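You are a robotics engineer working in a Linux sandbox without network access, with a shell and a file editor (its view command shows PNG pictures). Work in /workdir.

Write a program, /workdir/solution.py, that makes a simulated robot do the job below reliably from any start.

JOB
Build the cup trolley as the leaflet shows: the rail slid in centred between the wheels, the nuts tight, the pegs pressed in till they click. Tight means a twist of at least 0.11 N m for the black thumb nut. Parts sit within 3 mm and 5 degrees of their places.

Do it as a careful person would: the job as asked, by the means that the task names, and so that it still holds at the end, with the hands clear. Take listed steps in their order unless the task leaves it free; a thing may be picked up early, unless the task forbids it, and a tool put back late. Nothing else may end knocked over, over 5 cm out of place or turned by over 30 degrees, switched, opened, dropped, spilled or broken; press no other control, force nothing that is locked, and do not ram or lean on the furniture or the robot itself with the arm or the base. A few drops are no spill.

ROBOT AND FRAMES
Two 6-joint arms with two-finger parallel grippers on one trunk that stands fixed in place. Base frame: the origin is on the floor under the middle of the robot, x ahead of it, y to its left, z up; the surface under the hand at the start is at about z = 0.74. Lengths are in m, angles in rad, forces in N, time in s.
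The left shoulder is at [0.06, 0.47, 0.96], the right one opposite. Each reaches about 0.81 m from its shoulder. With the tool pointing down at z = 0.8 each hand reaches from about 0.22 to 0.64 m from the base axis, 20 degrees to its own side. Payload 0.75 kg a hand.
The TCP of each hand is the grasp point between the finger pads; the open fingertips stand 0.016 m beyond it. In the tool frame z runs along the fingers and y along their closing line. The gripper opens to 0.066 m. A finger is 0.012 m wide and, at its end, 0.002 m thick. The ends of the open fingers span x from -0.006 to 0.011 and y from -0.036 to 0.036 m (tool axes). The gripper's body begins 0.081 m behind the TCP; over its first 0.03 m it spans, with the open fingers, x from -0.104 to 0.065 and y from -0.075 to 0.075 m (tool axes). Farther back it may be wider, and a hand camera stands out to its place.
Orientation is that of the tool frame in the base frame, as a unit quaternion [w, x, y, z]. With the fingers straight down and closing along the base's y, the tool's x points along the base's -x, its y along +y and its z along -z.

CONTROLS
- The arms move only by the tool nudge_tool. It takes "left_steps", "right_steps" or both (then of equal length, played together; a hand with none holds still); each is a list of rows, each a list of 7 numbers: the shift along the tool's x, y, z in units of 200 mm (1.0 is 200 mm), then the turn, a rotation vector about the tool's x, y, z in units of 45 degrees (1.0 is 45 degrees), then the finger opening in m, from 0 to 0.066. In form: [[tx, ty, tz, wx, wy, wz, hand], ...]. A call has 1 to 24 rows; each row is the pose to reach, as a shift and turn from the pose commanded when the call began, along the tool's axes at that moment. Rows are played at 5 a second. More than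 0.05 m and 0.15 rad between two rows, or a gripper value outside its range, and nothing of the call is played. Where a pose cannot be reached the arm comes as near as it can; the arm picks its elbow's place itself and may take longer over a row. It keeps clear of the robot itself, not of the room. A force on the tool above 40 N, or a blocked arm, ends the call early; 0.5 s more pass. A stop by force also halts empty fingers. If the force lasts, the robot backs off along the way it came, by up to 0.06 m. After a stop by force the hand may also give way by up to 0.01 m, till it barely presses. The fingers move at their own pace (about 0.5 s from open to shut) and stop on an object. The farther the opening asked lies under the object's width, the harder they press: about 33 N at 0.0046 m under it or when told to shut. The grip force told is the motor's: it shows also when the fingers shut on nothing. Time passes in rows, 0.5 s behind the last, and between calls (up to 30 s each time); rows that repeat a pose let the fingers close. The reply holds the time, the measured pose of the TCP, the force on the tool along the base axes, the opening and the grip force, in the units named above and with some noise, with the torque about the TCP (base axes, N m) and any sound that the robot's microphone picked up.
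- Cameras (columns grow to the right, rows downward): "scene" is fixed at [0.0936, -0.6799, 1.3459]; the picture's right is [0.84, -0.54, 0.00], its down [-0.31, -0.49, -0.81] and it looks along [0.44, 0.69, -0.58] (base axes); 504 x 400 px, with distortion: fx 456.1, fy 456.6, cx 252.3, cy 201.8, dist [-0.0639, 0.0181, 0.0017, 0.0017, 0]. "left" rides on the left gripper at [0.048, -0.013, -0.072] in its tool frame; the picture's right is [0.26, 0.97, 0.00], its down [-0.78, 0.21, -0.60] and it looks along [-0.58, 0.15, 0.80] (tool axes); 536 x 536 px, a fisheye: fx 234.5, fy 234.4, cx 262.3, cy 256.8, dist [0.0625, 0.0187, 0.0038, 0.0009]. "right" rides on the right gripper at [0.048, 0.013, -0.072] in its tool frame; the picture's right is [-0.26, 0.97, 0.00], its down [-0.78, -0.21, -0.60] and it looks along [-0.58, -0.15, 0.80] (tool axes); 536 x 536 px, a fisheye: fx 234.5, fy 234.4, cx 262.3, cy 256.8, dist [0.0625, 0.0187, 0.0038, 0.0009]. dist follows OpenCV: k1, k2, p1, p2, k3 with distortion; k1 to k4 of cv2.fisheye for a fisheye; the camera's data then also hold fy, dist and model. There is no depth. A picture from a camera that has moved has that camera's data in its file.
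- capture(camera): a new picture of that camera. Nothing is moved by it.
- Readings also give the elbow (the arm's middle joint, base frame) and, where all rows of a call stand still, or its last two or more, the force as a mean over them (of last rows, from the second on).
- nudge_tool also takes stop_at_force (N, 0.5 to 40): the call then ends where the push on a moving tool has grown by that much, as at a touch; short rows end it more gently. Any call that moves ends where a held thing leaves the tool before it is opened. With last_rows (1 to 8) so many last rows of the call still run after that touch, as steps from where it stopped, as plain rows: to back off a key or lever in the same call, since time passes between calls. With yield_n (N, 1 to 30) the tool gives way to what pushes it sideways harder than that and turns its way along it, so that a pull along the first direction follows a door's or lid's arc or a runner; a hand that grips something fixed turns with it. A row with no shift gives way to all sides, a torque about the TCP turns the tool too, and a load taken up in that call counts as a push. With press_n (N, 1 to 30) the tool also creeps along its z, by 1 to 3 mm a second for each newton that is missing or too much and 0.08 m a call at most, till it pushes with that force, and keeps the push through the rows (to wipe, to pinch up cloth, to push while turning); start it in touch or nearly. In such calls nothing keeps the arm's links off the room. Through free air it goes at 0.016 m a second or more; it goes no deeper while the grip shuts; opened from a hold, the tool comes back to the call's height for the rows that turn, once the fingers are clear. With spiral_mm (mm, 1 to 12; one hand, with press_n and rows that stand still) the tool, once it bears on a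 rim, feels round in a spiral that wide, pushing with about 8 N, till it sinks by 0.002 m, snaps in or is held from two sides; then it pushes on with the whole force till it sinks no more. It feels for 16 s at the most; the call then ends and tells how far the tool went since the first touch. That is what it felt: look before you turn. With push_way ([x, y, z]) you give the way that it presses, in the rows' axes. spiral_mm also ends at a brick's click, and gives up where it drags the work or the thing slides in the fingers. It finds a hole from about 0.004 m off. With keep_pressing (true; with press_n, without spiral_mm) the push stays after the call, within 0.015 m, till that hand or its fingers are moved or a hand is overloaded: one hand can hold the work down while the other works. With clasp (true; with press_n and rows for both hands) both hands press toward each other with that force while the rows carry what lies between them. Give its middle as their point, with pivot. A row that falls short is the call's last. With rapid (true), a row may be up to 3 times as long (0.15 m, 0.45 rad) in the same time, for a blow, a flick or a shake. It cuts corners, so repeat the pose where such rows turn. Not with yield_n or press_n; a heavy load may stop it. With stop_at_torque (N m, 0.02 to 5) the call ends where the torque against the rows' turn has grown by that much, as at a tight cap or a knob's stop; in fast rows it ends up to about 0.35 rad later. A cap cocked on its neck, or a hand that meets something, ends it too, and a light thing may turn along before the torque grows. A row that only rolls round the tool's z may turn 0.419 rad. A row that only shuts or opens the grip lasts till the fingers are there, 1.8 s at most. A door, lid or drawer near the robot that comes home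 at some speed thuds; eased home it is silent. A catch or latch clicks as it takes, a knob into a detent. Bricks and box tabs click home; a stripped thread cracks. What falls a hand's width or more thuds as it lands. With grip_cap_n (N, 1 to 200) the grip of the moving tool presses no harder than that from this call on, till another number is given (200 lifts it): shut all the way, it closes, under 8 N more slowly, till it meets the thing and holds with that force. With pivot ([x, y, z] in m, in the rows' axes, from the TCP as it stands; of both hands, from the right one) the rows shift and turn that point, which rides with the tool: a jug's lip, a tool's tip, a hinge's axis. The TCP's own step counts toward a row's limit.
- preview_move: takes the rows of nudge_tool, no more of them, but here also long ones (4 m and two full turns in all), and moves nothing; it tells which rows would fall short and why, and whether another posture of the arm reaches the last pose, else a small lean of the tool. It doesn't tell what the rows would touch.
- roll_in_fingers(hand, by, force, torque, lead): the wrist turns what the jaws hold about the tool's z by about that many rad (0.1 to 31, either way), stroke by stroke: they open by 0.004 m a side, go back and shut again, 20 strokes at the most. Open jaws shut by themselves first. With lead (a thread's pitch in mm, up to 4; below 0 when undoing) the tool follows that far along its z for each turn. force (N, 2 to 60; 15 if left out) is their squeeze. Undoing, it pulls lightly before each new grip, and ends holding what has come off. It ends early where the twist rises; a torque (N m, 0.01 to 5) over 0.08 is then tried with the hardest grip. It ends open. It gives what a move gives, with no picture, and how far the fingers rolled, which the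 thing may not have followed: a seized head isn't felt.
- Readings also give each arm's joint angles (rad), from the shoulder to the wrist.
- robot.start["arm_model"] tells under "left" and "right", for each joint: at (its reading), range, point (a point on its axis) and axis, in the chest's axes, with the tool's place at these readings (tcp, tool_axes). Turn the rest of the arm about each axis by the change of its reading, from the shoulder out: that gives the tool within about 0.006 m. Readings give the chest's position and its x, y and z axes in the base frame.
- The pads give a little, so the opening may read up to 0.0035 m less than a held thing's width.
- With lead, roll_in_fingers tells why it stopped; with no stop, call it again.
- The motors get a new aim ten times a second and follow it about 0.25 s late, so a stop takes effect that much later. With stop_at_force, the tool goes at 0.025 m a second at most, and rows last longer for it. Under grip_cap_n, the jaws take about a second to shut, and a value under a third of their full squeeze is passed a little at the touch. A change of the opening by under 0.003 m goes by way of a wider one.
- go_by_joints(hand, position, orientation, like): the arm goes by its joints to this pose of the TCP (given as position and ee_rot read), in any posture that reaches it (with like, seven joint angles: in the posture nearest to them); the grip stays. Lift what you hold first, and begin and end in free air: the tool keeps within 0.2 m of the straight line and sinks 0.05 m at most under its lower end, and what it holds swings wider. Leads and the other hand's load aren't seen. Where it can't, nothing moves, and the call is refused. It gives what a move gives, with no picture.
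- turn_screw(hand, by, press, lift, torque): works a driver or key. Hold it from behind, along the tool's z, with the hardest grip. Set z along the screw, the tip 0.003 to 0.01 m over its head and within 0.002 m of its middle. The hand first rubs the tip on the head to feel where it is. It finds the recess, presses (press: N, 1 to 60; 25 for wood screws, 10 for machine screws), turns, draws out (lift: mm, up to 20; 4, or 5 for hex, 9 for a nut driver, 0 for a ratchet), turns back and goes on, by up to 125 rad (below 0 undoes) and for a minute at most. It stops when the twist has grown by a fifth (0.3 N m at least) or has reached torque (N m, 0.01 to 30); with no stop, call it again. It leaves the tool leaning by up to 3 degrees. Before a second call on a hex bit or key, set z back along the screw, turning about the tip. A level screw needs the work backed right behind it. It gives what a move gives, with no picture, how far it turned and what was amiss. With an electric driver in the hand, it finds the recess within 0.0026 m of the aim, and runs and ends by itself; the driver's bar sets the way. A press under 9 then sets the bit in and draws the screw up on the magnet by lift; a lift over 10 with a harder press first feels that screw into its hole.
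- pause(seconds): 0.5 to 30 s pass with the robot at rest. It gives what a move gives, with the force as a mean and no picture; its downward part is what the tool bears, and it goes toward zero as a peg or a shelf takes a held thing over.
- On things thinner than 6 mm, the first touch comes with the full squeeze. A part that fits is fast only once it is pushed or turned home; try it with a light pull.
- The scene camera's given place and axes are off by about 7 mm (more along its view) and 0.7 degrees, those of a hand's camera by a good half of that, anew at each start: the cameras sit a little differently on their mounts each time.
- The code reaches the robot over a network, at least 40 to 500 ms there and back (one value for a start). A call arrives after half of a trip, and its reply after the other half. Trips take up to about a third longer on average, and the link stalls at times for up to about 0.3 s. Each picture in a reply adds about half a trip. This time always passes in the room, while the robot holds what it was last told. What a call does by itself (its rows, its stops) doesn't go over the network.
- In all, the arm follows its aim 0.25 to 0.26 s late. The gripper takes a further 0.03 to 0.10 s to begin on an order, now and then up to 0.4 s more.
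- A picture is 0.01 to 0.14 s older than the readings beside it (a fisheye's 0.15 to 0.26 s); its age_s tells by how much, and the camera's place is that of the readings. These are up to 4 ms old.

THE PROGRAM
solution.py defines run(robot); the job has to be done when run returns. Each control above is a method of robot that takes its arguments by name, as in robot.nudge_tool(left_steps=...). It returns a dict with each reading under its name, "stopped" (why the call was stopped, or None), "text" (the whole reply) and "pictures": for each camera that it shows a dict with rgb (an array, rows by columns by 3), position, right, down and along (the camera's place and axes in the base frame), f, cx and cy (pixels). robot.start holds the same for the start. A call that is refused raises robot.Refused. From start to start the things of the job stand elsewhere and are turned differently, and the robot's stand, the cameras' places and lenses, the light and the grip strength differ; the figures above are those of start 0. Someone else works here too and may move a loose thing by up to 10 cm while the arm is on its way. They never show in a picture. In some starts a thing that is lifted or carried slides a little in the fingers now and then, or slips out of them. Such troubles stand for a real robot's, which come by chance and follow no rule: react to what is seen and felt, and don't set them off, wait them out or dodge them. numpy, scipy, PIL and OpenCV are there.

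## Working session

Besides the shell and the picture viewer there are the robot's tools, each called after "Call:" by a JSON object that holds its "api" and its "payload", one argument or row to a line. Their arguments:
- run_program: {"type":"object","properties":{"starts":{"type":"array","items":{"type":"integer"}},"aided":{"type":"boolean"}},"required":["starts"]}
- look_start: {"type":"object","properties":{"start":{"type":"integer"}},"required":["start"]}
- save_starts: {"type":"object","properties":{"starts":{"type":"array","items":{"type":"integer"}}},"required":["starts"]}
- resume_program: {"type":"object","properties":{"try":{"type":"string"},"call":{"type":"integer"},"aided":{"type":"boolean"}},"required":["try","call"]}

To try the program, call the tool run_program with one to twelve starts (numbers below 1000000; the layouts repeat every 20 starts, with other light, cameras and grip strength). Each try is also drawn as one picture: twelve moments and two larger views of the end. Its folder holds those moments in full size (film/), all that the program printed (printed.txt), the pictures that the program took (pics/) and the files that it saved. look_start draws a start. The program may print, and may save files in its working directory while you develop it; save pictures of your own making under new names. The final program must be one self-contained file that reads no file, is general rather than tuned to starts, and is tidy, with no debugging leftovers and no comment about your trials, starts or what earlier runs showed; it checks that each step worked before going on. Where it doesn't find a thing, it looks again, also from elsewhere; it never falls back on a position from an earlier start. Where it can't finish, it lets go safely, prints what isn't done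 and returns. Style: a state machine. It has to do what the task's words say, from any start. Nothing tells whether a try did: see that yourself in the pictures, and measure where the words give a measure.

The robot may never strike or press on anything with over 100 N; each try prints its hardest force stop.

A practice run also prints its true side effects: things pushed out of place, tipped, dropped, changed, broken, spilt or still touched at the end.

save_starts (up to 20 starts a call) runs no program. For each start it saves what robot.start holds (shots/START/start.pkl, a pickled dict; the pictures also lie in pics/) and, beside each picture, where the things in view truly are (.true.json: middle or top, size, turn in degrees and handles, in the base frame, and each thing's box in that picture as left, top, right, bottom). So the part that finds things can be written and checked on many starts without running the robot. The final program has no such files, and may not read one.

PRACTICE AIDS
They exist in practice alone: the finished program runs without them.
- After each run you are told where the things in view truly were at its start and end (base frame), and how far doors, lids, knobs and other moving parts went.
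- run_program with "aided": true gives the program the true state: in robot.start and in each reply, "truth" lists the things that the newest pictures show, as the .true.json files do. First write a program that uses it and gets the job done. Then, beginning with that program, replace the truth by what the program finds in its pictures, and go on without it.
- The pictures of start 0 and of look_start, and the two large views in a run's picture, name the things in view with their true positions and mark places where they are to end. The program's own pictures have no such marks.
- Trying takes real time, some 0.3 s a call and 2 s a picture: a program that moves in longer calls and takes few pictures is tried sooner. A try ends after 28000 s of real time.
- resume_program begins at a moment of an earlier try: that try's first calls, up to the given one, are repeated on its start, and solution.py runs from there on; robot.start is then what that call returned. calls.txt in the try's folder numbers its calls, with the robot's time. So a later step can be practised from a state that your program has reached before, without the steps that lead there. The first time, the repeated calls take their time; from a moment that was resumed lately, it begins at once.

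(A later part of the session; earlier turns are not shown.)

```bash
cd /workdir; cat src/geo.py src/cam.py src/kin.py
```

```text
from collections import namedtuple
from functools import partial

import cv2
import numpy as np
from scipy.linalg import block_diag
from scipy.spatial import cKDTree
from scipy.spatial.transform import Rotation

MM = 1e-3
DEG = np.pi / 180
UP = np.array([0.0, 0.0, 1.0])
TABLE = 0.74


# ---------------------------------------------------------------- geometry

def spin(v):
    return cv2.Rodrigues(np.asarray(v, float))[0]


def turn_of(R):
    return Rotation.from_matrix(R).as_rotvec()


def rot_z(a):
    c, s = np.cos(a), np.sin(a)
    return np.array([[c, -s, 0], [s, c, 0], [0, 0, 1]])


def rot_y(a):
    c, s = np.cos(a), np.sin(a)
    return np.array([[c, 0, s], [0, 1, 0], [-s, 0, c]])


def frame(p=(0, 0, 0), R=None):
    T = np.eye(4)
    T[:3, 3] = p
    if R is not None:
        T[:3, :3] = R
    return T


def moved(x):
    """The motion by a shift and a rotation vector."""
    return frame(x[:3], spin(x[3:]))


def nudged(T, x):
    """A pose shifted, and turned about its own origin, in its parent's axes."""
    return frame(T[:3, 3] + x[:3], spin(x[3:]) @ T[:3, :3])


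def gap(A, B):
    """The shift and turn that take pose A to pose B, in their parent's axes."""
    return np.r_[B[:3, 3] - A[:3, 3], turn_of(B[:3, :3] @ A[:3, :3].T)]


def raised(T, dz):
    return frame(T[:3, 3] + dz * UP, T[:3, :3])


def on_table(x, y, yaw=0.0):
    return frame((x, y, TABLE), rot_z(yaw))


def yaw_of(T):
    return np.arctan2(T[1, 0], T[0, 0])


def inv(T):
    return frame(-T[:3, :3].T @ T[:3, 3], T[:3, :3].T)


def apply(T, P):
    return np.asarray(P) @ T[:3, :3].T + T[:3, 3]


def norm(v):
    return np.linalg.norm(v, axis=-1)


def unit(v):
    return v / np.maximum(norm(v), 1e-12)[..., None]


def wrapped(a, period=2 * np.pi):
    return (a + period / 2) % period - period / 2


def ramp(x, a, b):
    return np.clip((x - a) / (b - a), 0, 1)


def segment(p, q, n):
    """Points along a straight edge, and its direction at each."""
    s = (np.arange(n)[:, None] + 0.5) / max(n, 1)
    return p + s * (q - p), np.tile(unit(q - p), (n, 1))


def between(p, d, low, high):
    """Where lines p + t d enter and leave a range."""
    d = np.where(np.abs(d) < 1e-9, 1e-9, d)
    a, b = (low - p) / d, (high - p) / d
    return np.minimum(a, b), np.maximum(a, b)


# ---------------------------------------------------------------- solids

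SKIN = 0.2 * MM


class Round:
    """A turned solid: (radius, height) pairs from the bottom up, and circles drawn on it, in mm."""

    def __init__(self, profile, rims=()):
        self.profile = np.array(profile, float).reshape(-1, 2) * MM
        self.rims = np.array(rims, float).reshape(-1, 2) * MM

    @staticmethod
    def ring(r, z, step):
        a = np.linspace(0, 2 * np.pi, max(12, int(2 * np.pi * r / step)), endpoint=False)
        out = np.c_[np.cos(a), np.sin(a), 0 * a]
        return r * out + z * UP, np.c_[-out[:, 1], out[:, 0], 0 * a], out

    def edges(self, eye, step):
        found = [self.ring(r, z, step)[:2] for r, z in self.rims]
        if not len(self.profile):
            return found
        chain = np.r_[[[0, self.profile[0, 1]]], self.profile, [[0, self.profile[-1, 1]]]]
        way = unit(np.diff(chain, axis=0))
        for k, (r, z) in enumerate(self.profile):
            P, T, out = self.ring(r, z, step)
            front = [np.sum((w[1] * out - w[0] * UP) * (eye - P), 1) > 0 for w in way[k:k + 2]]
            found.append((P[front[0] != front[1]], T[front[0] != front[1]]))
        for (r0, z0), (r1, z1) in zip(self.profile, self.profile[1:]):
            c = (r0 + (r1 - r0) * (eye[2] - z0) / max(z1 - z0, 1e-9)) / max(norm(eye[:2]), 1e-9)
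            n = int(np.hypot(r1 - r0, z1 - z0) / step)
            if abs(c) < 1 and n:
                for a in np.arctan2(eye[1], eye[0]) + np.array([1, -1]) * np.arccos(c):
                    out = np.array([np.cos(a), np.sin(a), 0])
                    found.append(segment(r0 * out + z0 * UP, r1 * out + z1 * UP, n))
        return found

    def hides(self, P, D, skin):
        hit = np.zeros(len(P), bool)
        nearest = -np.sum(P[:, :2] * D[:, :2], 1) / np.maximum(np.sum(D[:, :2] ** 2, 1), 1e-12)
        for (r0, z0), (r1, z1) in zip(self.profile, self.profile[1:]):
            if z1 - z0 < 2 * SKIN:
                continue
            t0, t1 = between(P[:, 2], D[:, 2], z0 + SKIN, z1 - SKIN)
            t0, t1 = np.maximum(t0, 0), np.minimum(t1, 1)
            for t in (t0, t1, np.clip(nearest, t0, np.maximum(t0, t1))):
                r = r0 + (r1 - r0) * ramp(P[:, 2] + t * D[:, 2], z0, z1)
                hit |= (t0 < t1) & (norm(P[:, :2] + t[:, None] * D[:, :2]) < r - skin)
        return hit

    def distance(self, P):
        """How far points lie beside or above the solid."""
        near = np.full(P.shape[:-1], np.inf)
        for (r0, z0), (r1, z1) in zip(self.profile, self.profile[1:]):
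            near = np.minimum(near, np.maximum(norm(P[..., :2]) - max(r0, r1), P[..., 2] - z1))
        return near


class Slab:
    """A plate with rounded corners, in mm."""

    def __init__(self, length, width, corner, bottom, top):
        self.half = np.array([length, width]) * MM / 2
        self.corner, self.z = corner * MM, (bottom * MM, top * MM)

    def edges(self, eye, step):
        inner = self.half - self.corner
        P, out = [], []
        for k, (sx, sy) in enumerate(((1, 1), (-1, 1), (-1, -1), (1, -1))):
            n = int(self.corner * np.pi / 2 / step)
            a = (k + (np.arange(n) + 0.5) / max(n, 1)) * np.pi / 2
            arc = np.c_[np.cos(a), np.sin(a)]
            side = np.array([-np.sin(k * np.pi / 2), np.cos(k * np.pi / 2)])
            p, q = inner * (sx, sy), inner * ((-sx, sy) if k % 2 == 0 else (sx, -sy))
            line = segment(p, q, int(norm(q - p) / step))[0]
            P += [p + self.corner * arc, line + self.corner * side]
            out += [arc, np.tile(side, (len(line), 1))]
        P, out = np.vstack(P), np.vstack(out)
        front = np.sum(out * (eye[:2] - P), 1) > 0
        T = np.c_[-out[:, 1], out[:, 0], 0 * front]
        found = []
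        for z, face in ((self.z[0], eye[2] < self.z[0]), (self.z[1], eye[2] > self.z[1])):
            keep = front != face
            found.append((np.c_[P[keep], np.full(keep.sum(), z)], T[keep]))
        return found

    def hides(self, P, D, skin):
        hit = np.zeros(len(P), bool)
        for cut in ((self.corner * 0.6, 0), (0, self.corner * 0.6)):
            high = np.r_[self.half - cut - skin, self.z[1] - SKIN]
            low = np.r_[cut - self.half + skin, self.z[0] + SKIN]
            t0, t1 = between(P, D, low, high)
            hit |= np.maximum(t0.max(1), 0) < np.minimum(t1.min(1), 1)
        return hit

    def distance(self, P):
        """How far points lie beside or above the solid."""
        beside = np.abs(P[..., :2]) - self.half
        return np.maximum(norm(np.maximum(beside, 0)) + np.minimum(beside.max(-1), 0), P[..., 2] - self.z[1])


class Shape:
    """Solids, each at its own place."""

    def __init__(self, *solids):
        self.solids = [s if isinstance(s, tuple) else (s, np.eye(4)) for s in solids]

    def joined(self, other, place):
        return Shape(*self.solids, *[(s, place @ T) for s, T in other.solids])

    def hides(self, P, eye, skin=SKIN):
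        hit = np.zeros(len(P), bool)
        for solid, T in self.solids:
            hit |= solid.hides(apply(inv(T), P), (eye - P) @ T[:3, :3], skin)
        return hit

    def distance(self, P):
        return np.min([solid.distance(apply(inv(T), P)) for solid, T in self.solids], 0)

    def contour(self, eye, step):
        """The edges that an eye sees, as points and tangents."""
        found = [(apply(T, P), D @ T[:3, :3].T) for solid, T in self.solids
                 for P, D in solid.edges(apply(inv(T), eye), step)]
        P, D = (np.vstack([edge[k] for edge in found]) for k in (0, 1))
        keep = ~self.hides(P, eye)
        return P[keep], D[keep]
from kit import *


# ---------------------------------------------------------------- pictures

SIDE = {"left": 1, "right": -1}
OPEN = 0.066

FINGER_EDGES = MM * np.array([
    [[-0.60, -0.07, 15.64], [-25.41, 6.70, -53.14]], [[9.10, 0.09, 15.52], [-0.60, -0.07, 15.64]],
    [[9.12, 2.57, 14.94], [18.41, 22.00, -31.09]], [[2.95, 1.86, -1.55], [-16.00, 6.98, -54.48]],
    [[2.94, 2.08, -3.18], [11.09, 6.18, -44.78]], [[-18.08, 7.64, -59.06], [-18.10, 7.64, -70.94]]])
FINGER_HULLS = [
    MM * np.array([[-0.6, 0, 15.6], [9.1, 0, 15.6], [9.1, 2.6, 15], [-0.6, 2.6, 15], [20, 25, -38.5],
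                   [20, 4.7, -38.5], [-25.4, 6.7, -53], [-25.4, 9, -53], [-23, 7.5, -59], [20, 25, -59]]),
    MM * np.array([[x, y, z] for y in (5.5, 25) for x, z in (
        (20, -38.5), (24.5, -41), (27.5, -45.5), (27.5, -52), (20.5, -71), (-18, -71))])]
SLIDE_HULL = MM * np.array([[x, y, z] for x in (-40, 21) for y in (-60, 60) for z in (-71, -85)])


def both_fingers(P, opening):
    return [(P + [0, opening / 2, 0]) * [1, s, 1] for s in (-1, 1)]


def nominal_mount(hand):
    """Where a hand's camera is meant to sit in the tool frame."""
    s = -SIDE[hand]
    axes = [[-0.2566 * s, -0.7766, -0.5755], [0.9665, -0.2062 * s, -0.1526 * s], [0, -0.5954, 0.8034]]
    return frame([0.0485, 0.0129 * s, -0.0722], Rotation.from_matrix(axes).as_matrix())


class View:
    """A hand camera's picture, with its fisheye lens and its pose."""

    def __init__(self, picture):
        self.rgb = np.asarray(picture["rgb"])[..., :3].astype(np.float32)
        self.focal = np.array([picture["f"], picture.get("fy", picture["f"])])
        self.centre = np.array([picture["cx"], picture["cy"]])
        self.dist = np.array(picture["dist"], float)
        axes = np.array([picture["right"], picture["down"], picture["along"]]).T
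        self.pose = frame(picture["position"], Rotation.from_matrix(axes).as_matrix())
        smooth = cv2.GaussianBlur(self.rgb, (0, 0), 0.6)
        self.slope = [cv2.Scharr(smooth, cv2.CV_32F, *d) / 32 for d in ((1, 0), (0, 1))]
        self.clear = np.ones(self.rgb.shape[:2], np.uint8)

    def lens(self, C):
        """Pixels of points given in the camera's frame."""
        k, r = self.dist, np.maximum(np.hypot(C[..., 0], C[..., 1]), 1e-12)
        a = np.arctan2(r, C[..., 2])
        b = np.minimum(a * a, 2.5)
        scale = a * (1 + b * (k[0] + b * (k[1] + b * (k[2] + b * k[3])))) / r
        return C[..., :2] * scale[..., None] * self.focal + self.centre

    def pixels(self, P):
        return self.lens(apply(inv(self.pose), P))

    def project(self, seen, P, T):
        """Pixels and normals of edge points, whose frame the camera sees at a given pose."""
        px = self.lens(apply(seen, P))
        along = unit(self.lens(apply(seen, P + 1e-4 * T)) - px)
        return px, np.c_[-along[:, 1], along[:, 0]]

    def pull(self, P, normal):
        """How far pixels move along their normals when points move along the base axes."""
        px = self.pixels(P)
        return np.stack([np.sum((self.pixels(P + d) - px) * normal, 1) for d in 1e-5 * np.eye(3)], 1) / 1e-5

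    @staticmethod
    def sample(image, px):
        shape, flat = np.shape(px)[:-1], np.asarray(px, np.float32).reshape(-1, 2)
        padded = np.r_[flat, np.zeros((256 - len(flat) % 256, 2), np.float32)]
        out = cv2.remap(image, padded.reshape(-1, 256, 2), None, cv2.INTER_LINEAR)
        return out.reshape((-1,) + image.shape[2:])[:len(flat)].reshape(shape + image.shape[2:])

    def shows(self, px):
        return self.sample(self.clear, px) > 0

    def contrast(self, px, normal):
        """How fast the colour changes across an edge."""
        g = self.sample(self.slope[0], px) * normal[..., :1] + self.sample(self.slope[1], px) * normal[..., 1:]
        return np.sqrt(np.mean(g * g, -1))

    def edge_offsets(self, px, normal, reach):
        """How far along its normal each point finds an edge, and how strong that is."""
        s = np.arange(-reach - 0.5, reach + 0.51, 0.5)
        c = self.contrast(px[:, None] + s[:, None] * normal[:, None], normal[:, None])
        peak = (c[:, 1:-1] >= c[:, :-2]) & (c[:, 1:-1] >= c[:, 2:])
        k = 1 + np.argmax(peak * c[:, 1:-1] * np.exp(-(s[1:-1] / reach) ** 2), 1)
        a, b, d = (c[np.arange(len(c)), k + i] for i in (-1, 0, 1))
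        return s[k] + np.clip(0.25 * (a - d) / np.minimum(a - 2 * b + d, -1e-6), -0.5, 0.5), b * peak.any(1)

    def mask_hand(self, mount, opening):
        """Marks which pixels look past the hand."""
        clear = np.zeros(self.rgb.shape[:2], np.uint8)
        cv2.circle(clear, tuple(int(c) for c in self.centre), 293, 1, -1)
        for hull in [h for piece in FINGER_HULLS for h in both_fingers(piece, opening)] + [SLIDE_HULL]:
            C = apply(inv(mount), hull)
            C[:, 2] = np.maximum(C[:, 2], MM)
            C = unit(C[cv2.convexHull((C[:, :2] / C[:, 2:]).astype(np.float32), returnPoints=False)[:, 0]])
            rim = np.vstack([segment(p, q, 40)[0] for p, q in zip(C, np.roll(C, -1, 0))])
            cv2.fillPoly(clear, [np.round(self.lens(rim)).astype(np.int32)], 0)
        self.clear = cv2.erode(clear, cv2.getStructuringElement(cv2.MORPH_ELLIPSE, (7, 7)), borderValue=0)

    def unmask(self, p, radius):
        """Marks a ball that stands before the fingers as seen."""
        size = self.focal[0] * radius / norm(p - self.pose[:3, 3])
        cv2.circle(self.clear, tuple(int(round(c)) for c in self.pixels(p)), int(size) + 3, 1, -1)


def fit_mount(views, nominal):
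    """The camera's true place on the hand, from the outlines of the open fingers."""
    lines = [segment(p + 0.05 * (q - p), q - 0.15 * (q - p), 6 + int(norm(q - p) / (3 * MM)))
             for edges in both_fingers(FINGER_EDGES, OPEN) for p, q in edges]
    P, T = (np.vstack([line[k] for line in lines]) for k in (0, 1))

    def project(x):
        return views[0].project(inv(nominal @ moved(x)), P, T)

    side = np.arange(-7.5, 7.6, 0.75)
    shifts = MM * np.stack(np.meshgrid(side, side, np.arange(-18, 18.1, 1.5)), -1).reshape(-1, 3)
    px, normal = views[0].lens(apply(inv(nominal), P) - shifts[:, None]), project(np.zeros(6))[1]
    x = np.r_[shifts[np.argmax(sum(np.sqrt(view.contrast(px, normal)).sum(1) for view in views))], 0, 0, 0]
    prior = np.diag(1 / np.array([2 * MM, 2 * MM, 4.7 * MM] + [0.25 * DEG] * 3) ** 2)
    for reach in (6, 5, 4, 3, 2, 2, 2):
        px, normal = project(x)
        J = np.array([np.sum((project(x + d)[0] - px) * normal, 1) for d in 1e-5 * np.eye(6)]).T / 1e-5
        H, b = prior.copy(), -prior @ x
        for view in views:
            offset, strength = view.edge_offsets(px, normal, reach)
            w = 3 * np.minimum(strength / 8, 1) ** 2 / (1 + (4 * offset / reach) ** 2) / len(views)
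            H, b = H + J.T @ (w[:, None] * J), b + J.T @ (w * offset)
        x = x + np.linalg.solve(H, b)
    return nominal @ moved(x)
from det import *


# ---------------------------------------------------------------- arm geometry

UPPER_ARM, FOREARM, HAND = np.array([0.05955, 0, 0.3]), 0.3, 0.1998
DOWN = np.diag([-1.0, 1.0, -1.0])
LIMITS = DEG * np.array([(-170, -100, 26, -170, 5, -170), (170, 68, 170, 170, 120, 170)])


def shoulder(hand):
    return np.array([0.06, 0.47 * SIDE[hand], 0.96])


def forward(hand, q):
    """The tool's pose for waist, shoulder, elbow, forearm roll, wrist pitch and twist."""
    waist = rot_z(q[0])
    fore = waist @ rot_y(q[1] + q[2])
    R = fore @ rot_z(q[3]) @ rot_y(q[4]) @ rot_z(q[5])
    return frame(shoulder(hand) + waist @ rot_y(q[1]) @ UPPER_ARM + fore[:, 2] * FOREARM + R[:, 2] * HAND, R)


def wrist(hand, T):
    return T[:3, 3] - T[:3, 2] * HAND - shoulder(hand)


def inverse(hand, T):
    """The joint angles for a pose of the tool, or for the nearest one that the arm reaches."""
    w, upper, lean = wrist(hand, T), norm(UPPER_ARM), np.arctan2(UPPER_ARM[0], UPPER_ARM[2])
    bend = np.arccos(np.clip((w @ w - upper ** 2 - FOREARM ** 2) / (2 * upper * FOREARM), -1, 1))
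    lift = np.arctan2(norm(w[:2]), w[2]) - np.arctan2(FOREARM * np.sin(bend), upper + FOREARM * np.cos(bend))
    waist = np.arctan2(w[1], w[0])
    M = (rot_z(waist) @ rot_y(lift + bend)).T @ T[:3, :3]
    return np.array([waist, lift - lean, bend + lean, np.arctan2(M[1, 2], M[0, 2]),
                     np.arccos(np.clip(M[2, 2], -1, 1)), np.arctan2(M[2, 1], -M[2, 0])])


def jacobian(hand, q):
    T = forward(hand, q)
    return np.array([gap(T, forward(hand, q + d)) for d in 1e-6 * np.eye(6)]).T / 1e-6


def pointing(p, heading, tilt=0.0):
    """A pose with the fingers down, or tilted from there toward a heading."""
    return frame(p, rot_z(heading) @ rot_y(-tilt) @ DOWN)


def bearing(hand, p):
    d = np.asarray(p)[:2] - shoulder(hand)[:2]
    return np.arctan2(d[1], d[0])


class Calibration:
    """How an arm's true joints and camera differ from what it reads."""

    def __init__(self, hand):
        self.hand, self.mount = hand, nominal_mount(hand)
        self.errors, self.slip = np.zeros(8), np.zeros(6)

    def prior(self):
        middle = (0.42, 0.15 * SIDE[self.hand], 0.85)
        q = inverse(self.hand, pointing(middle, bearing(self.hand, middle)))
        J = jacobian(self.hand, q)[:3] @ self.effects(q)
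        spread = np.array([2.0, 2.0, 2.0, 3.0, 3.0, 2.2, 0.4, 0.8]) * DEG
        return np.linalg.inv(np.diag(spread ** -2) + J.T @ J / (5 * MM) ** 2)

    def effects(self, q):
        """Joint changes per error: six offsets, and the sag of shoulder and elbow under their load."""
        fore = np.sin(q[1] + q[2])
        sag = np.zeros((6, 2))
        sag[1, 0], sag[2, 1] = np.sin(q[1] + 0.2) + 0.6 * fore - 1.2, fore - 1
        return np.c_[np.eye(6), sag]

    def tool(self, q, slip=None):
        """The true pose of the tool at a reading of the joints."""
        return nudged(forward(self.hand, q + self.effects(q) @ self.errors), self.slip if slip is None else slip)

    def reading(self, T):
        """What the joints read when the tool is truly at a pose."""
        q = inverse(self.hand, nudged(T, -self.slip))
        return q - self.effects(q) @ self.errors
```

```bash
cd /workdir; cat src/det.py src/survey.py
```

```text
from cam import *


# ---------------------------------------------------------------- finding parts by colour

BENCH = np.array([(0.16, -0.60), (0.80, 0.52)])
CELL = 2 * MM
LOOKS = {  # outline in mm, height of its widest face in mm, turns to try
    "nut": ((19.5, 19.5), 13, 0), "spacer": ((17, 17), 9, 0), "wheel": ((36, 36), 9, 0), "pad": ((56, 56), 16, 0),
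    "deck": ((150, 102), 9, 24), "plate": ((150, 84), 9, 24), "rail": ((220, 20), 16, 48), "holder": ((100, 38), 13, 24)}


def bench_grid(low=BENCH[0], high=BENCH[1], cell=CELL):
    return np.dstack(np.meshgrid(*[np.arange(a, b, cell) for a, b in zip(low, high)], indexing="ij"))


def at_height(xy, z):
    return np.concatenate([xy, np.full(xy.shape[:-1] + (1,), TABLE + z)], -1)


def colours(view, tint=None):
    """Per pixel: lightness, warmth and yellowness, each measured from the bare table's; and the table's own."""
    L = np.log(cv2.GaussianBlur(view.rgb, (0, 0), 0.7) + 12)
    F = np.dstack([L[..., 1], L[..., 0] - L[..., 2], L[..., 1] - (L[..., 0] + L[..., 2]) / 2])
    px = view.pixels(at_height(bench_grid((0.28, -0.36), (0.62, 0.34), 8 * MM), 0))
    table = view.sample(F, px[view.shows(px)])
    base = np.median(table, 0) if tint is None else tint
    for _ in range(3):
        like = np.all(np.abs(table - base) < (0.8, 0.06, 0.025), 1)
        base = np.median(table[like], 0) if like.sum() > 20 else base
    small, clear = F[2::4, 2::4], view.clear[2::4, 2::4] > 0
    bare = (clear & np.all(np.abs(small - base) < (0.45, 0.05, 0.02), -1)).astype(np.float32)
    local = (cv2.GaussianBlur(small * bare[..., None], (0, 0), 9) + 0.01 * base) / (
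        cv2.GaussianBlur(bare, (0, 0), 9)[..., None] + 0.01)
    return F - cv2.resize(local.astype(np.float32), F.shape[1::-1]), base


def classes(colour):
    """How much colours look like each of the materials on the table."""
    light, warm, yellow = np.moveaxis(colour, -1, 0)
    return dict(
        table=ramp(np.abs(warm + 0.005), 0.085, 0.045) * ramp(light, -1.2, -0.8),
        tape=ramp(yellow, 0.04, 0.1),
        grey=ramp(warm, -0.04, -0.09) * ramp(warm, -0.55, -0.4),
        dark=ramp(light, -0.22, -0.48) * ramp(warm, -0.02, -0.08) * ramp(warm, -0.55, -0.4),
        dim=ramp(light, 0.1, -0.3),
        light=ramp(light, -0.15, 0.1),
        blue=ramp(warm, -0.3, -0.5),
        wood=ramp(warm, 0.1, 0.25) * ramp(yellow, 0.12, 0.07) * ramp(yellow, -0.1, -0.04),
        yellow=ramp(warm, 0.2, 0.35) * ramp(yellow, 0.06, 0.12))


def band(size, yaw, inner, outer, cell):
    """A kernel over what lies between two margins round an outline (mm)."""
    step = cell / MM
    n = int(((max(size) if yaw is None else np.hypot(*size)) / 2 + outer) / step) + 1
    g = np.dstack(np.meshgrid(*[np.arange(-n, n + 1) * step] * 2, indexing="ij"))
    d = norm(g) - size[0] / 2 if yaw is None else np.max(np.abs(g @ rot_z(yaw)[:2, :2]) - np.array(size) / 2, -1)
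    k = ramp(d, inner - step / 2, inner + step / 2) * ramp(d, outer + step / 2, outer - step / 2)
    return (k / k.sum()).astype(np.float32)


class Plan:
    """A view's colours laid out as maps of level planes over the table."""

    def __init__(self, view, low=BENCH[0], high=BENCH[1]):
        self.view, self.xy, self.levels = view, bench_grid(low, high), {}

    def level(self, mm):
        if mm not in self.levels:
            view = self.view
            C = apply(inv(view.pose), at_height(self.xy, mm * MM)).astype(np.float32)
            px = view.lens(C)
            sharp = np.sum(C * C, -1) < 0.8 * (view.pose[2, 3] - TABLE)
            self.levels[mm] = dict(classes(view.sample(view.colours, px)), seen=1.0 * (view.shows(px) & sharp))
        return self.levels[mm]

    def tests(self, kind):
        """What a kind of part shows within and round its outline: (map, inner margin, outer margin)."""
        low, top = self.level(0), self.level(LOOKS[kind][1])
        bare = np.max([np.maximum(m["table"], m["tape"]) for m in (low, top)], 0)
        if kind == "nut":
            return [(top["dark"], -6, -2), (bare, 2.5, 7)]
        if kind == "spacer":
            return [(top["grey"] * (1 - 0.8 * top["dark"]), -3, -1), (bare, 3, 7)]
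        if kind == "wheel":
            return [(top["grey"], -12, -4), (top["light"], -6, -2), (bare, 3, 7)]
        if kind == "pad":
            return [(top["wood"], -99, -2), (1 - top["wood"] * low["wood"], 2, 8), (bare, 3, 8)]
        if kind == "deck":
            return [(top["blue"], -99, -2), (top["blue"], -10, -2), (1 - top["blue"] * low["blue"], 2, 8)]
        if kind == "plate":
            body = np.maximum(top["grey"] * (0.6 + 0.4 * top["dim"]), top["dark"])
            return [(body, -99, -2), (body, -8, -2), (bare, 3, 9)]
        if kind == "rail":
            return [(top["grey"] * (1 - 0.6 * top["dark"]), -99, -2), (bare, 2, 9)]
        return [(np.maximum(top["wood"], 0.9 * top["yellow"]), -99, -2), (bare, 3, 9)]

    def find(self, kind, least):
        """Places where a kind of part shows, as (score, pose), the best first."""
        size, height, turns = LOOKS[kind]
        skip = 2 if turns else 1

        def thinned(image):
            return cv2.blur(image.astype(np.float32), (2 * skip - 1,) * 2)[::skip, ::skip]

        seen = self.level(height)["seen"]
        tests = [(thinned(values * seen), inner, outer) for values, inner, outer in self.tests(kind)]
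        seen, xy = thinned(seen), self.xy[::skip, ::skip]
        yaws = np.arange(turns) * np.pi / turns if turns else [None]
        scores = np.ones((len(yaws),) + seen.shape, np.float32)
        for score, yaw in zip(scores, yaws):
            for values, inner, outer in tests:
                k = band(size, yaw, inner, outer, CELL * skip)
                mean, part = (cv2.filter2D(m, -1, k, borderType=cv2.BORDER_CONSTANT) for m in (values, seen))
                score *= mean / np.maximum(part, 0.7)
                if score.max() < 0.8 * least:
                    break
        score, found = scores.max(0), []
        while score.max() > least and len(found) < 12:
            at = np.unravel_index(score.argmax(), score.shape)
            away = norm(xy - xy[at])
            w = np.maximum(score - 0.85 * score[at], 0) * (away < 6 * MM * skip)
            x, y = np.tensordot(w, xy, 2) / w.sum()
            found.append((float(score[at]), on_table(x, y, yaws[scores[:, at[0], at[1]].argmax()] or 0.0)))
            score[away < 0.9 * max(size) * MM] = 0
        return found
from world import *


# ---------------------------------------------------------------- the first look round

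SURE, LIKELY = 0.8, 0.62


def pair_up(world, marks, search, gate):
    """Gives each mark the part that it shows, after the common shift that explains most marks."""
    places = [mark.pose()[:2, 3] for mark in marks]
    offers = [(k, part, part.xy - places[k]) for k, mark in enumerate(marks) for part in world.of_kind(mark.kind)
              if norm(part.xy - places[k]) < search + 3 * gate]
    best, chosen = -1, {}
    for anchor, _, shift in [o for o in offers if norm(o[2]) < search] + [(None, None, np.zeros(2))]:
        pairs, worth = {}, -(norm(shift) / max(search, MM)) ** 2 / 2
        for k, part, d in sorted(offers, key=lambda o: norm(o[2] - shift)):
            slack = gate * (2.5 if LOOKS[part.kind][2] else 1)
            slack += 0 if anchor is None else 0.08 * norm(places[k] - places[anchor])
            if norm(d - shift) < slack and k not in pairs and part not in pairs.values():
                pairs[k] = part
                worth += marks[k].score ** 3 * (1 - (norm(d - shift) / slack) ** 2 / 2)
        if worth > best:
            best, chosen = worth, pairs
    for k, mark in enumerate(marks):
        mark.part = chosen.get(k)


def map_marks(world, views, search):
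    """Puts on the map whatever the views' colours show, one view after the other."""
    def fit(reaches):
        world.solve(views, [mark for view in views for mark in view.marks if mark.part], reaches)

    def adopt(view):
        for mark in view.marks:
            if mark.part is None and mark.score > SURE:
                mark.part = world.add(Part(mark.kind, mark.pose()), 3 * LOOSE)

    for view in views:
        for mark in view.marks:
            mark.part = None
    for view in views:
        pair_up(world, [mark for mark in view.marks if mark.score > SURE - 0.1], search, 0.009)
        fit((20, 10, 5))
        pair_up(world, view.marks, 0, 0.009)
        adopt(view)
        fit((5, 3))
    for _ in range(2):
        for part in world.parts[::-1]:
            twins = [other for other in world.of_kind(part.kind) if other is not part]
            if any(norm(other.xy - part.xy) < 0.8 * MM * LOOKS[part.kind][0][1] for other in twins):
                world.remove(part)
        for view in views:
            pair_up(world, view.marks, 0, 0.009)
        fit((4, 3, 2))


def tape_line(views):
    """The yellow tape that marks off the other kit, as y at x = 0.45 and its slope."""
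    xy = bench_grid((0.25, 0.2), (0.68, 0.6))
    seen, tape = np.zeros((2,) + xy.shape[:2])
    for view in views:
        px = view.pixels(at_height(xy, 0))
        seen += view.shows(px)
        tape += view.shows(px) * classes(view.sample(view.colours, px))["tape"]
    tape = cv2.blur(tape / np.maximum(seen, 1), (5, 1))
    lines = []
    for slope in np.arange(-0.3, 0.31, 0.02):
        steps = np.round(slope * (xy[:, 0, 0] - 0.45) / CELL).astype(int)
        along = np.mean([np.roll(row, -step) for row, step in zip(tape, steps)], 0)
        lines.append((along.max(), xy[0, along.argmax(), 1], slope))
    strength, y, slope = max(lines)
    return (y, slope) if strength > 0.25 else (BENCH[1, 1], 0.0)


class Ground:
    """Where the table was seen bare, and how high what stands elsewhere may be."""

    def __init__(self, views):
        self.xy = bench_grid()
        votes = np.zeros(self.xy.shape[:2])
        for view in views:
            px = view.pixels(at_height(self.xy, 0))
            look = classes(view.sample(view.colours, px))
            near = norm(at_height(self.xy, 0) - view.pose[:3, 3]) < 0.55
            votes = np.maximum(votes, view.shows(px) * near * np.maximum(look["table"], look["tape"]))
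        self.bare = cv2.medianBlur((votes > 0.6).astype(np.uint8), 3)
        self.tape = tape_line(views)

    def cells(self, image, xy):
        at = np.clip(np.round((xy - BENCH[0]) / CELL).astype(int), 0, np.array(image.shape) - 1)
        return image[at[..., 0], at[..., 1]]

    def bare_round(self, part):
        """The share of bare table round a part."""
        P = at_height(bench_grid(part.xy - 0.13, part.xy + 0.13, 3 * MM), 0)
        return self.cells(self.bare, P[np.abs(part.distance(P) - 10 * MM) < 4 * MM][:, :2]).mean()

    def raise_walls(self, parts):
        """What is neither bare table nor a part, far back or beyond the tape, is taken to stand tall."""
        covered = np.min([part.distance(at_height(self.xy, 0)) for part in parts], 0) < 8 * MM
        self.table = cv2.morphologyEx(self.bare | covered, cv2.MORPH_CLOSE, np.ones((7, 7), np.uint8))
        self.inside = CELL * cv2.distanceTransform(np.uint8(self.table * (self.ours(self.xy) > 0)), cv2.DIST_L2, 5)
        before = self.table[np.abs(self.xy[:, 0, 0] - 0.42) < 0.14].mean(0) > 0.6
        back = (self.table == 0) & (self.xy[..., 0] > 0.56) & (self.ours(self.xy) > -0.1) & (before | (self.xy[..., 1] > 0))
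        run = np.zeros(back.shape, np.float32)
        for k in range(1, len(run)):
            run[k] = back[k] * (run[k - 1] + CELL)
        walls = np.maximum(np.minimum(2.5 * run, 0.22), 0.07 * (self.table == 0) * (self.ours(self.xy) < 0))
        self.walls = cv2.dilate(walls.astype(np.float32), np.ones((3, 11), np.uint8))

    def distance(self, P):
        """How far points lie over the leaflet and the other kit."""
        walls = self.cells(self.walls, P[..., :2])
        return np.where(walls > 0, P[..., 2] - TABLE - walls, np.inf)

    def ours(self, xy):
        """How far points lie on this side of the tape."""
        return self.tape[0] + self.tape[1] * (xy[..., 0] - 0.45) - xy[..., 1]


def worth(part, views, outlines, known):
    """How sure it is that a part is what it seems; one that was known before may go by its outline alone."""
    scores = sorted(mark.score for view in views for mark in view.marks if mark.part is part)[::-1] + [0, 0]
    support = sorted(outline.support() for outline in outlines if outline.part is part)[::-1] + [0, 0]
    by_colour = (0.7 * scores[0] + 0.3 * scores[1]) * (0.5 + 0.3 * support[0] + 0.2 * support[1])
    return max(by_colour, 0.75 * support[1] * (part in known))


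def sift(world, worths, wanted, trolley):
    """Keeps the surest parts of each kind, and none that lies within a larger one."""
    kept = []
    for kind in ("plate", "deck", "rail", "holder", "pad", "wheel", "nut", "spacer"):
        for part in sorted(world.of_kind(kind), key=worths.get, reverse=True):
            part.worth = worths[part]
            if part in trolley or (worths[part] > 0.5 and sum(other.kind == kind for other in kept) < wanted[kind]
                                   and all(other.distance(part.pose[:3, 3]) > 4 * MM for other in kept)):
                kept.append(part)
            else:
                world.remove(part)


def find_pegs(world, views, count):
    """Puts on the map the pegs that stand in the holder."""
    pegs = [Part("peg", holder.pose @ frame((x, 0, 0))) for holder in world.of_kind("holder") for x in PEG_ROW]
    support = {peg: sorted(Outline(view, peg, pegs).support() for view in views)[-2] for peg in pegs}
    for peg in sorted(pegs, key=support.get, reverse=True)[:count]:
        world.add(peg, (2 * MM, 2 * MM, 0.1))


def survey(world, views, wanted, trolley):
    """Finds the loose parts, the trolley if it is begun, and the arms' errors in views from above; gives the ground."""
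    for part in world.of_kind("peg"):
        world.remove(part)
    known = world.parts[:]
    for part in known:
        world.add(part, (5 * MM, 5 * MM, 5 * DEG))
    for view in views:
        view.marks = [mark for mark in view.marks if not any(part.covers(mark, view) for part in trolley)]
    map_marks(world, views, 0.01 if known else 0.07)
    ground = Ground(views)
    for part in world.parts[:]:
        if part not in known and (ground.ours(part.xy) < -15 * MM or ground.bare_round(part) < 0.6):
            world.remove(part)
    for reaches in ((5, 4, 3), (3, 2, 2), (2, 2)):
        outlines = [outline for view in views for outline in world.outlines(view)]
        marks = [mark for view in views for mark in view.marks if mark.part in world.parts]
        world.solve(views, outlines + marks, reaches)
        if reaches[0] == 3:
            sift(world, {part: worth(part, views, outlines, known) for part in world.parts}, wanted, trolley)
    world.commit()
    ground.raise_walls(world.parts)
    find_pegs(world, views, wanted["peg"])
    return ground
```

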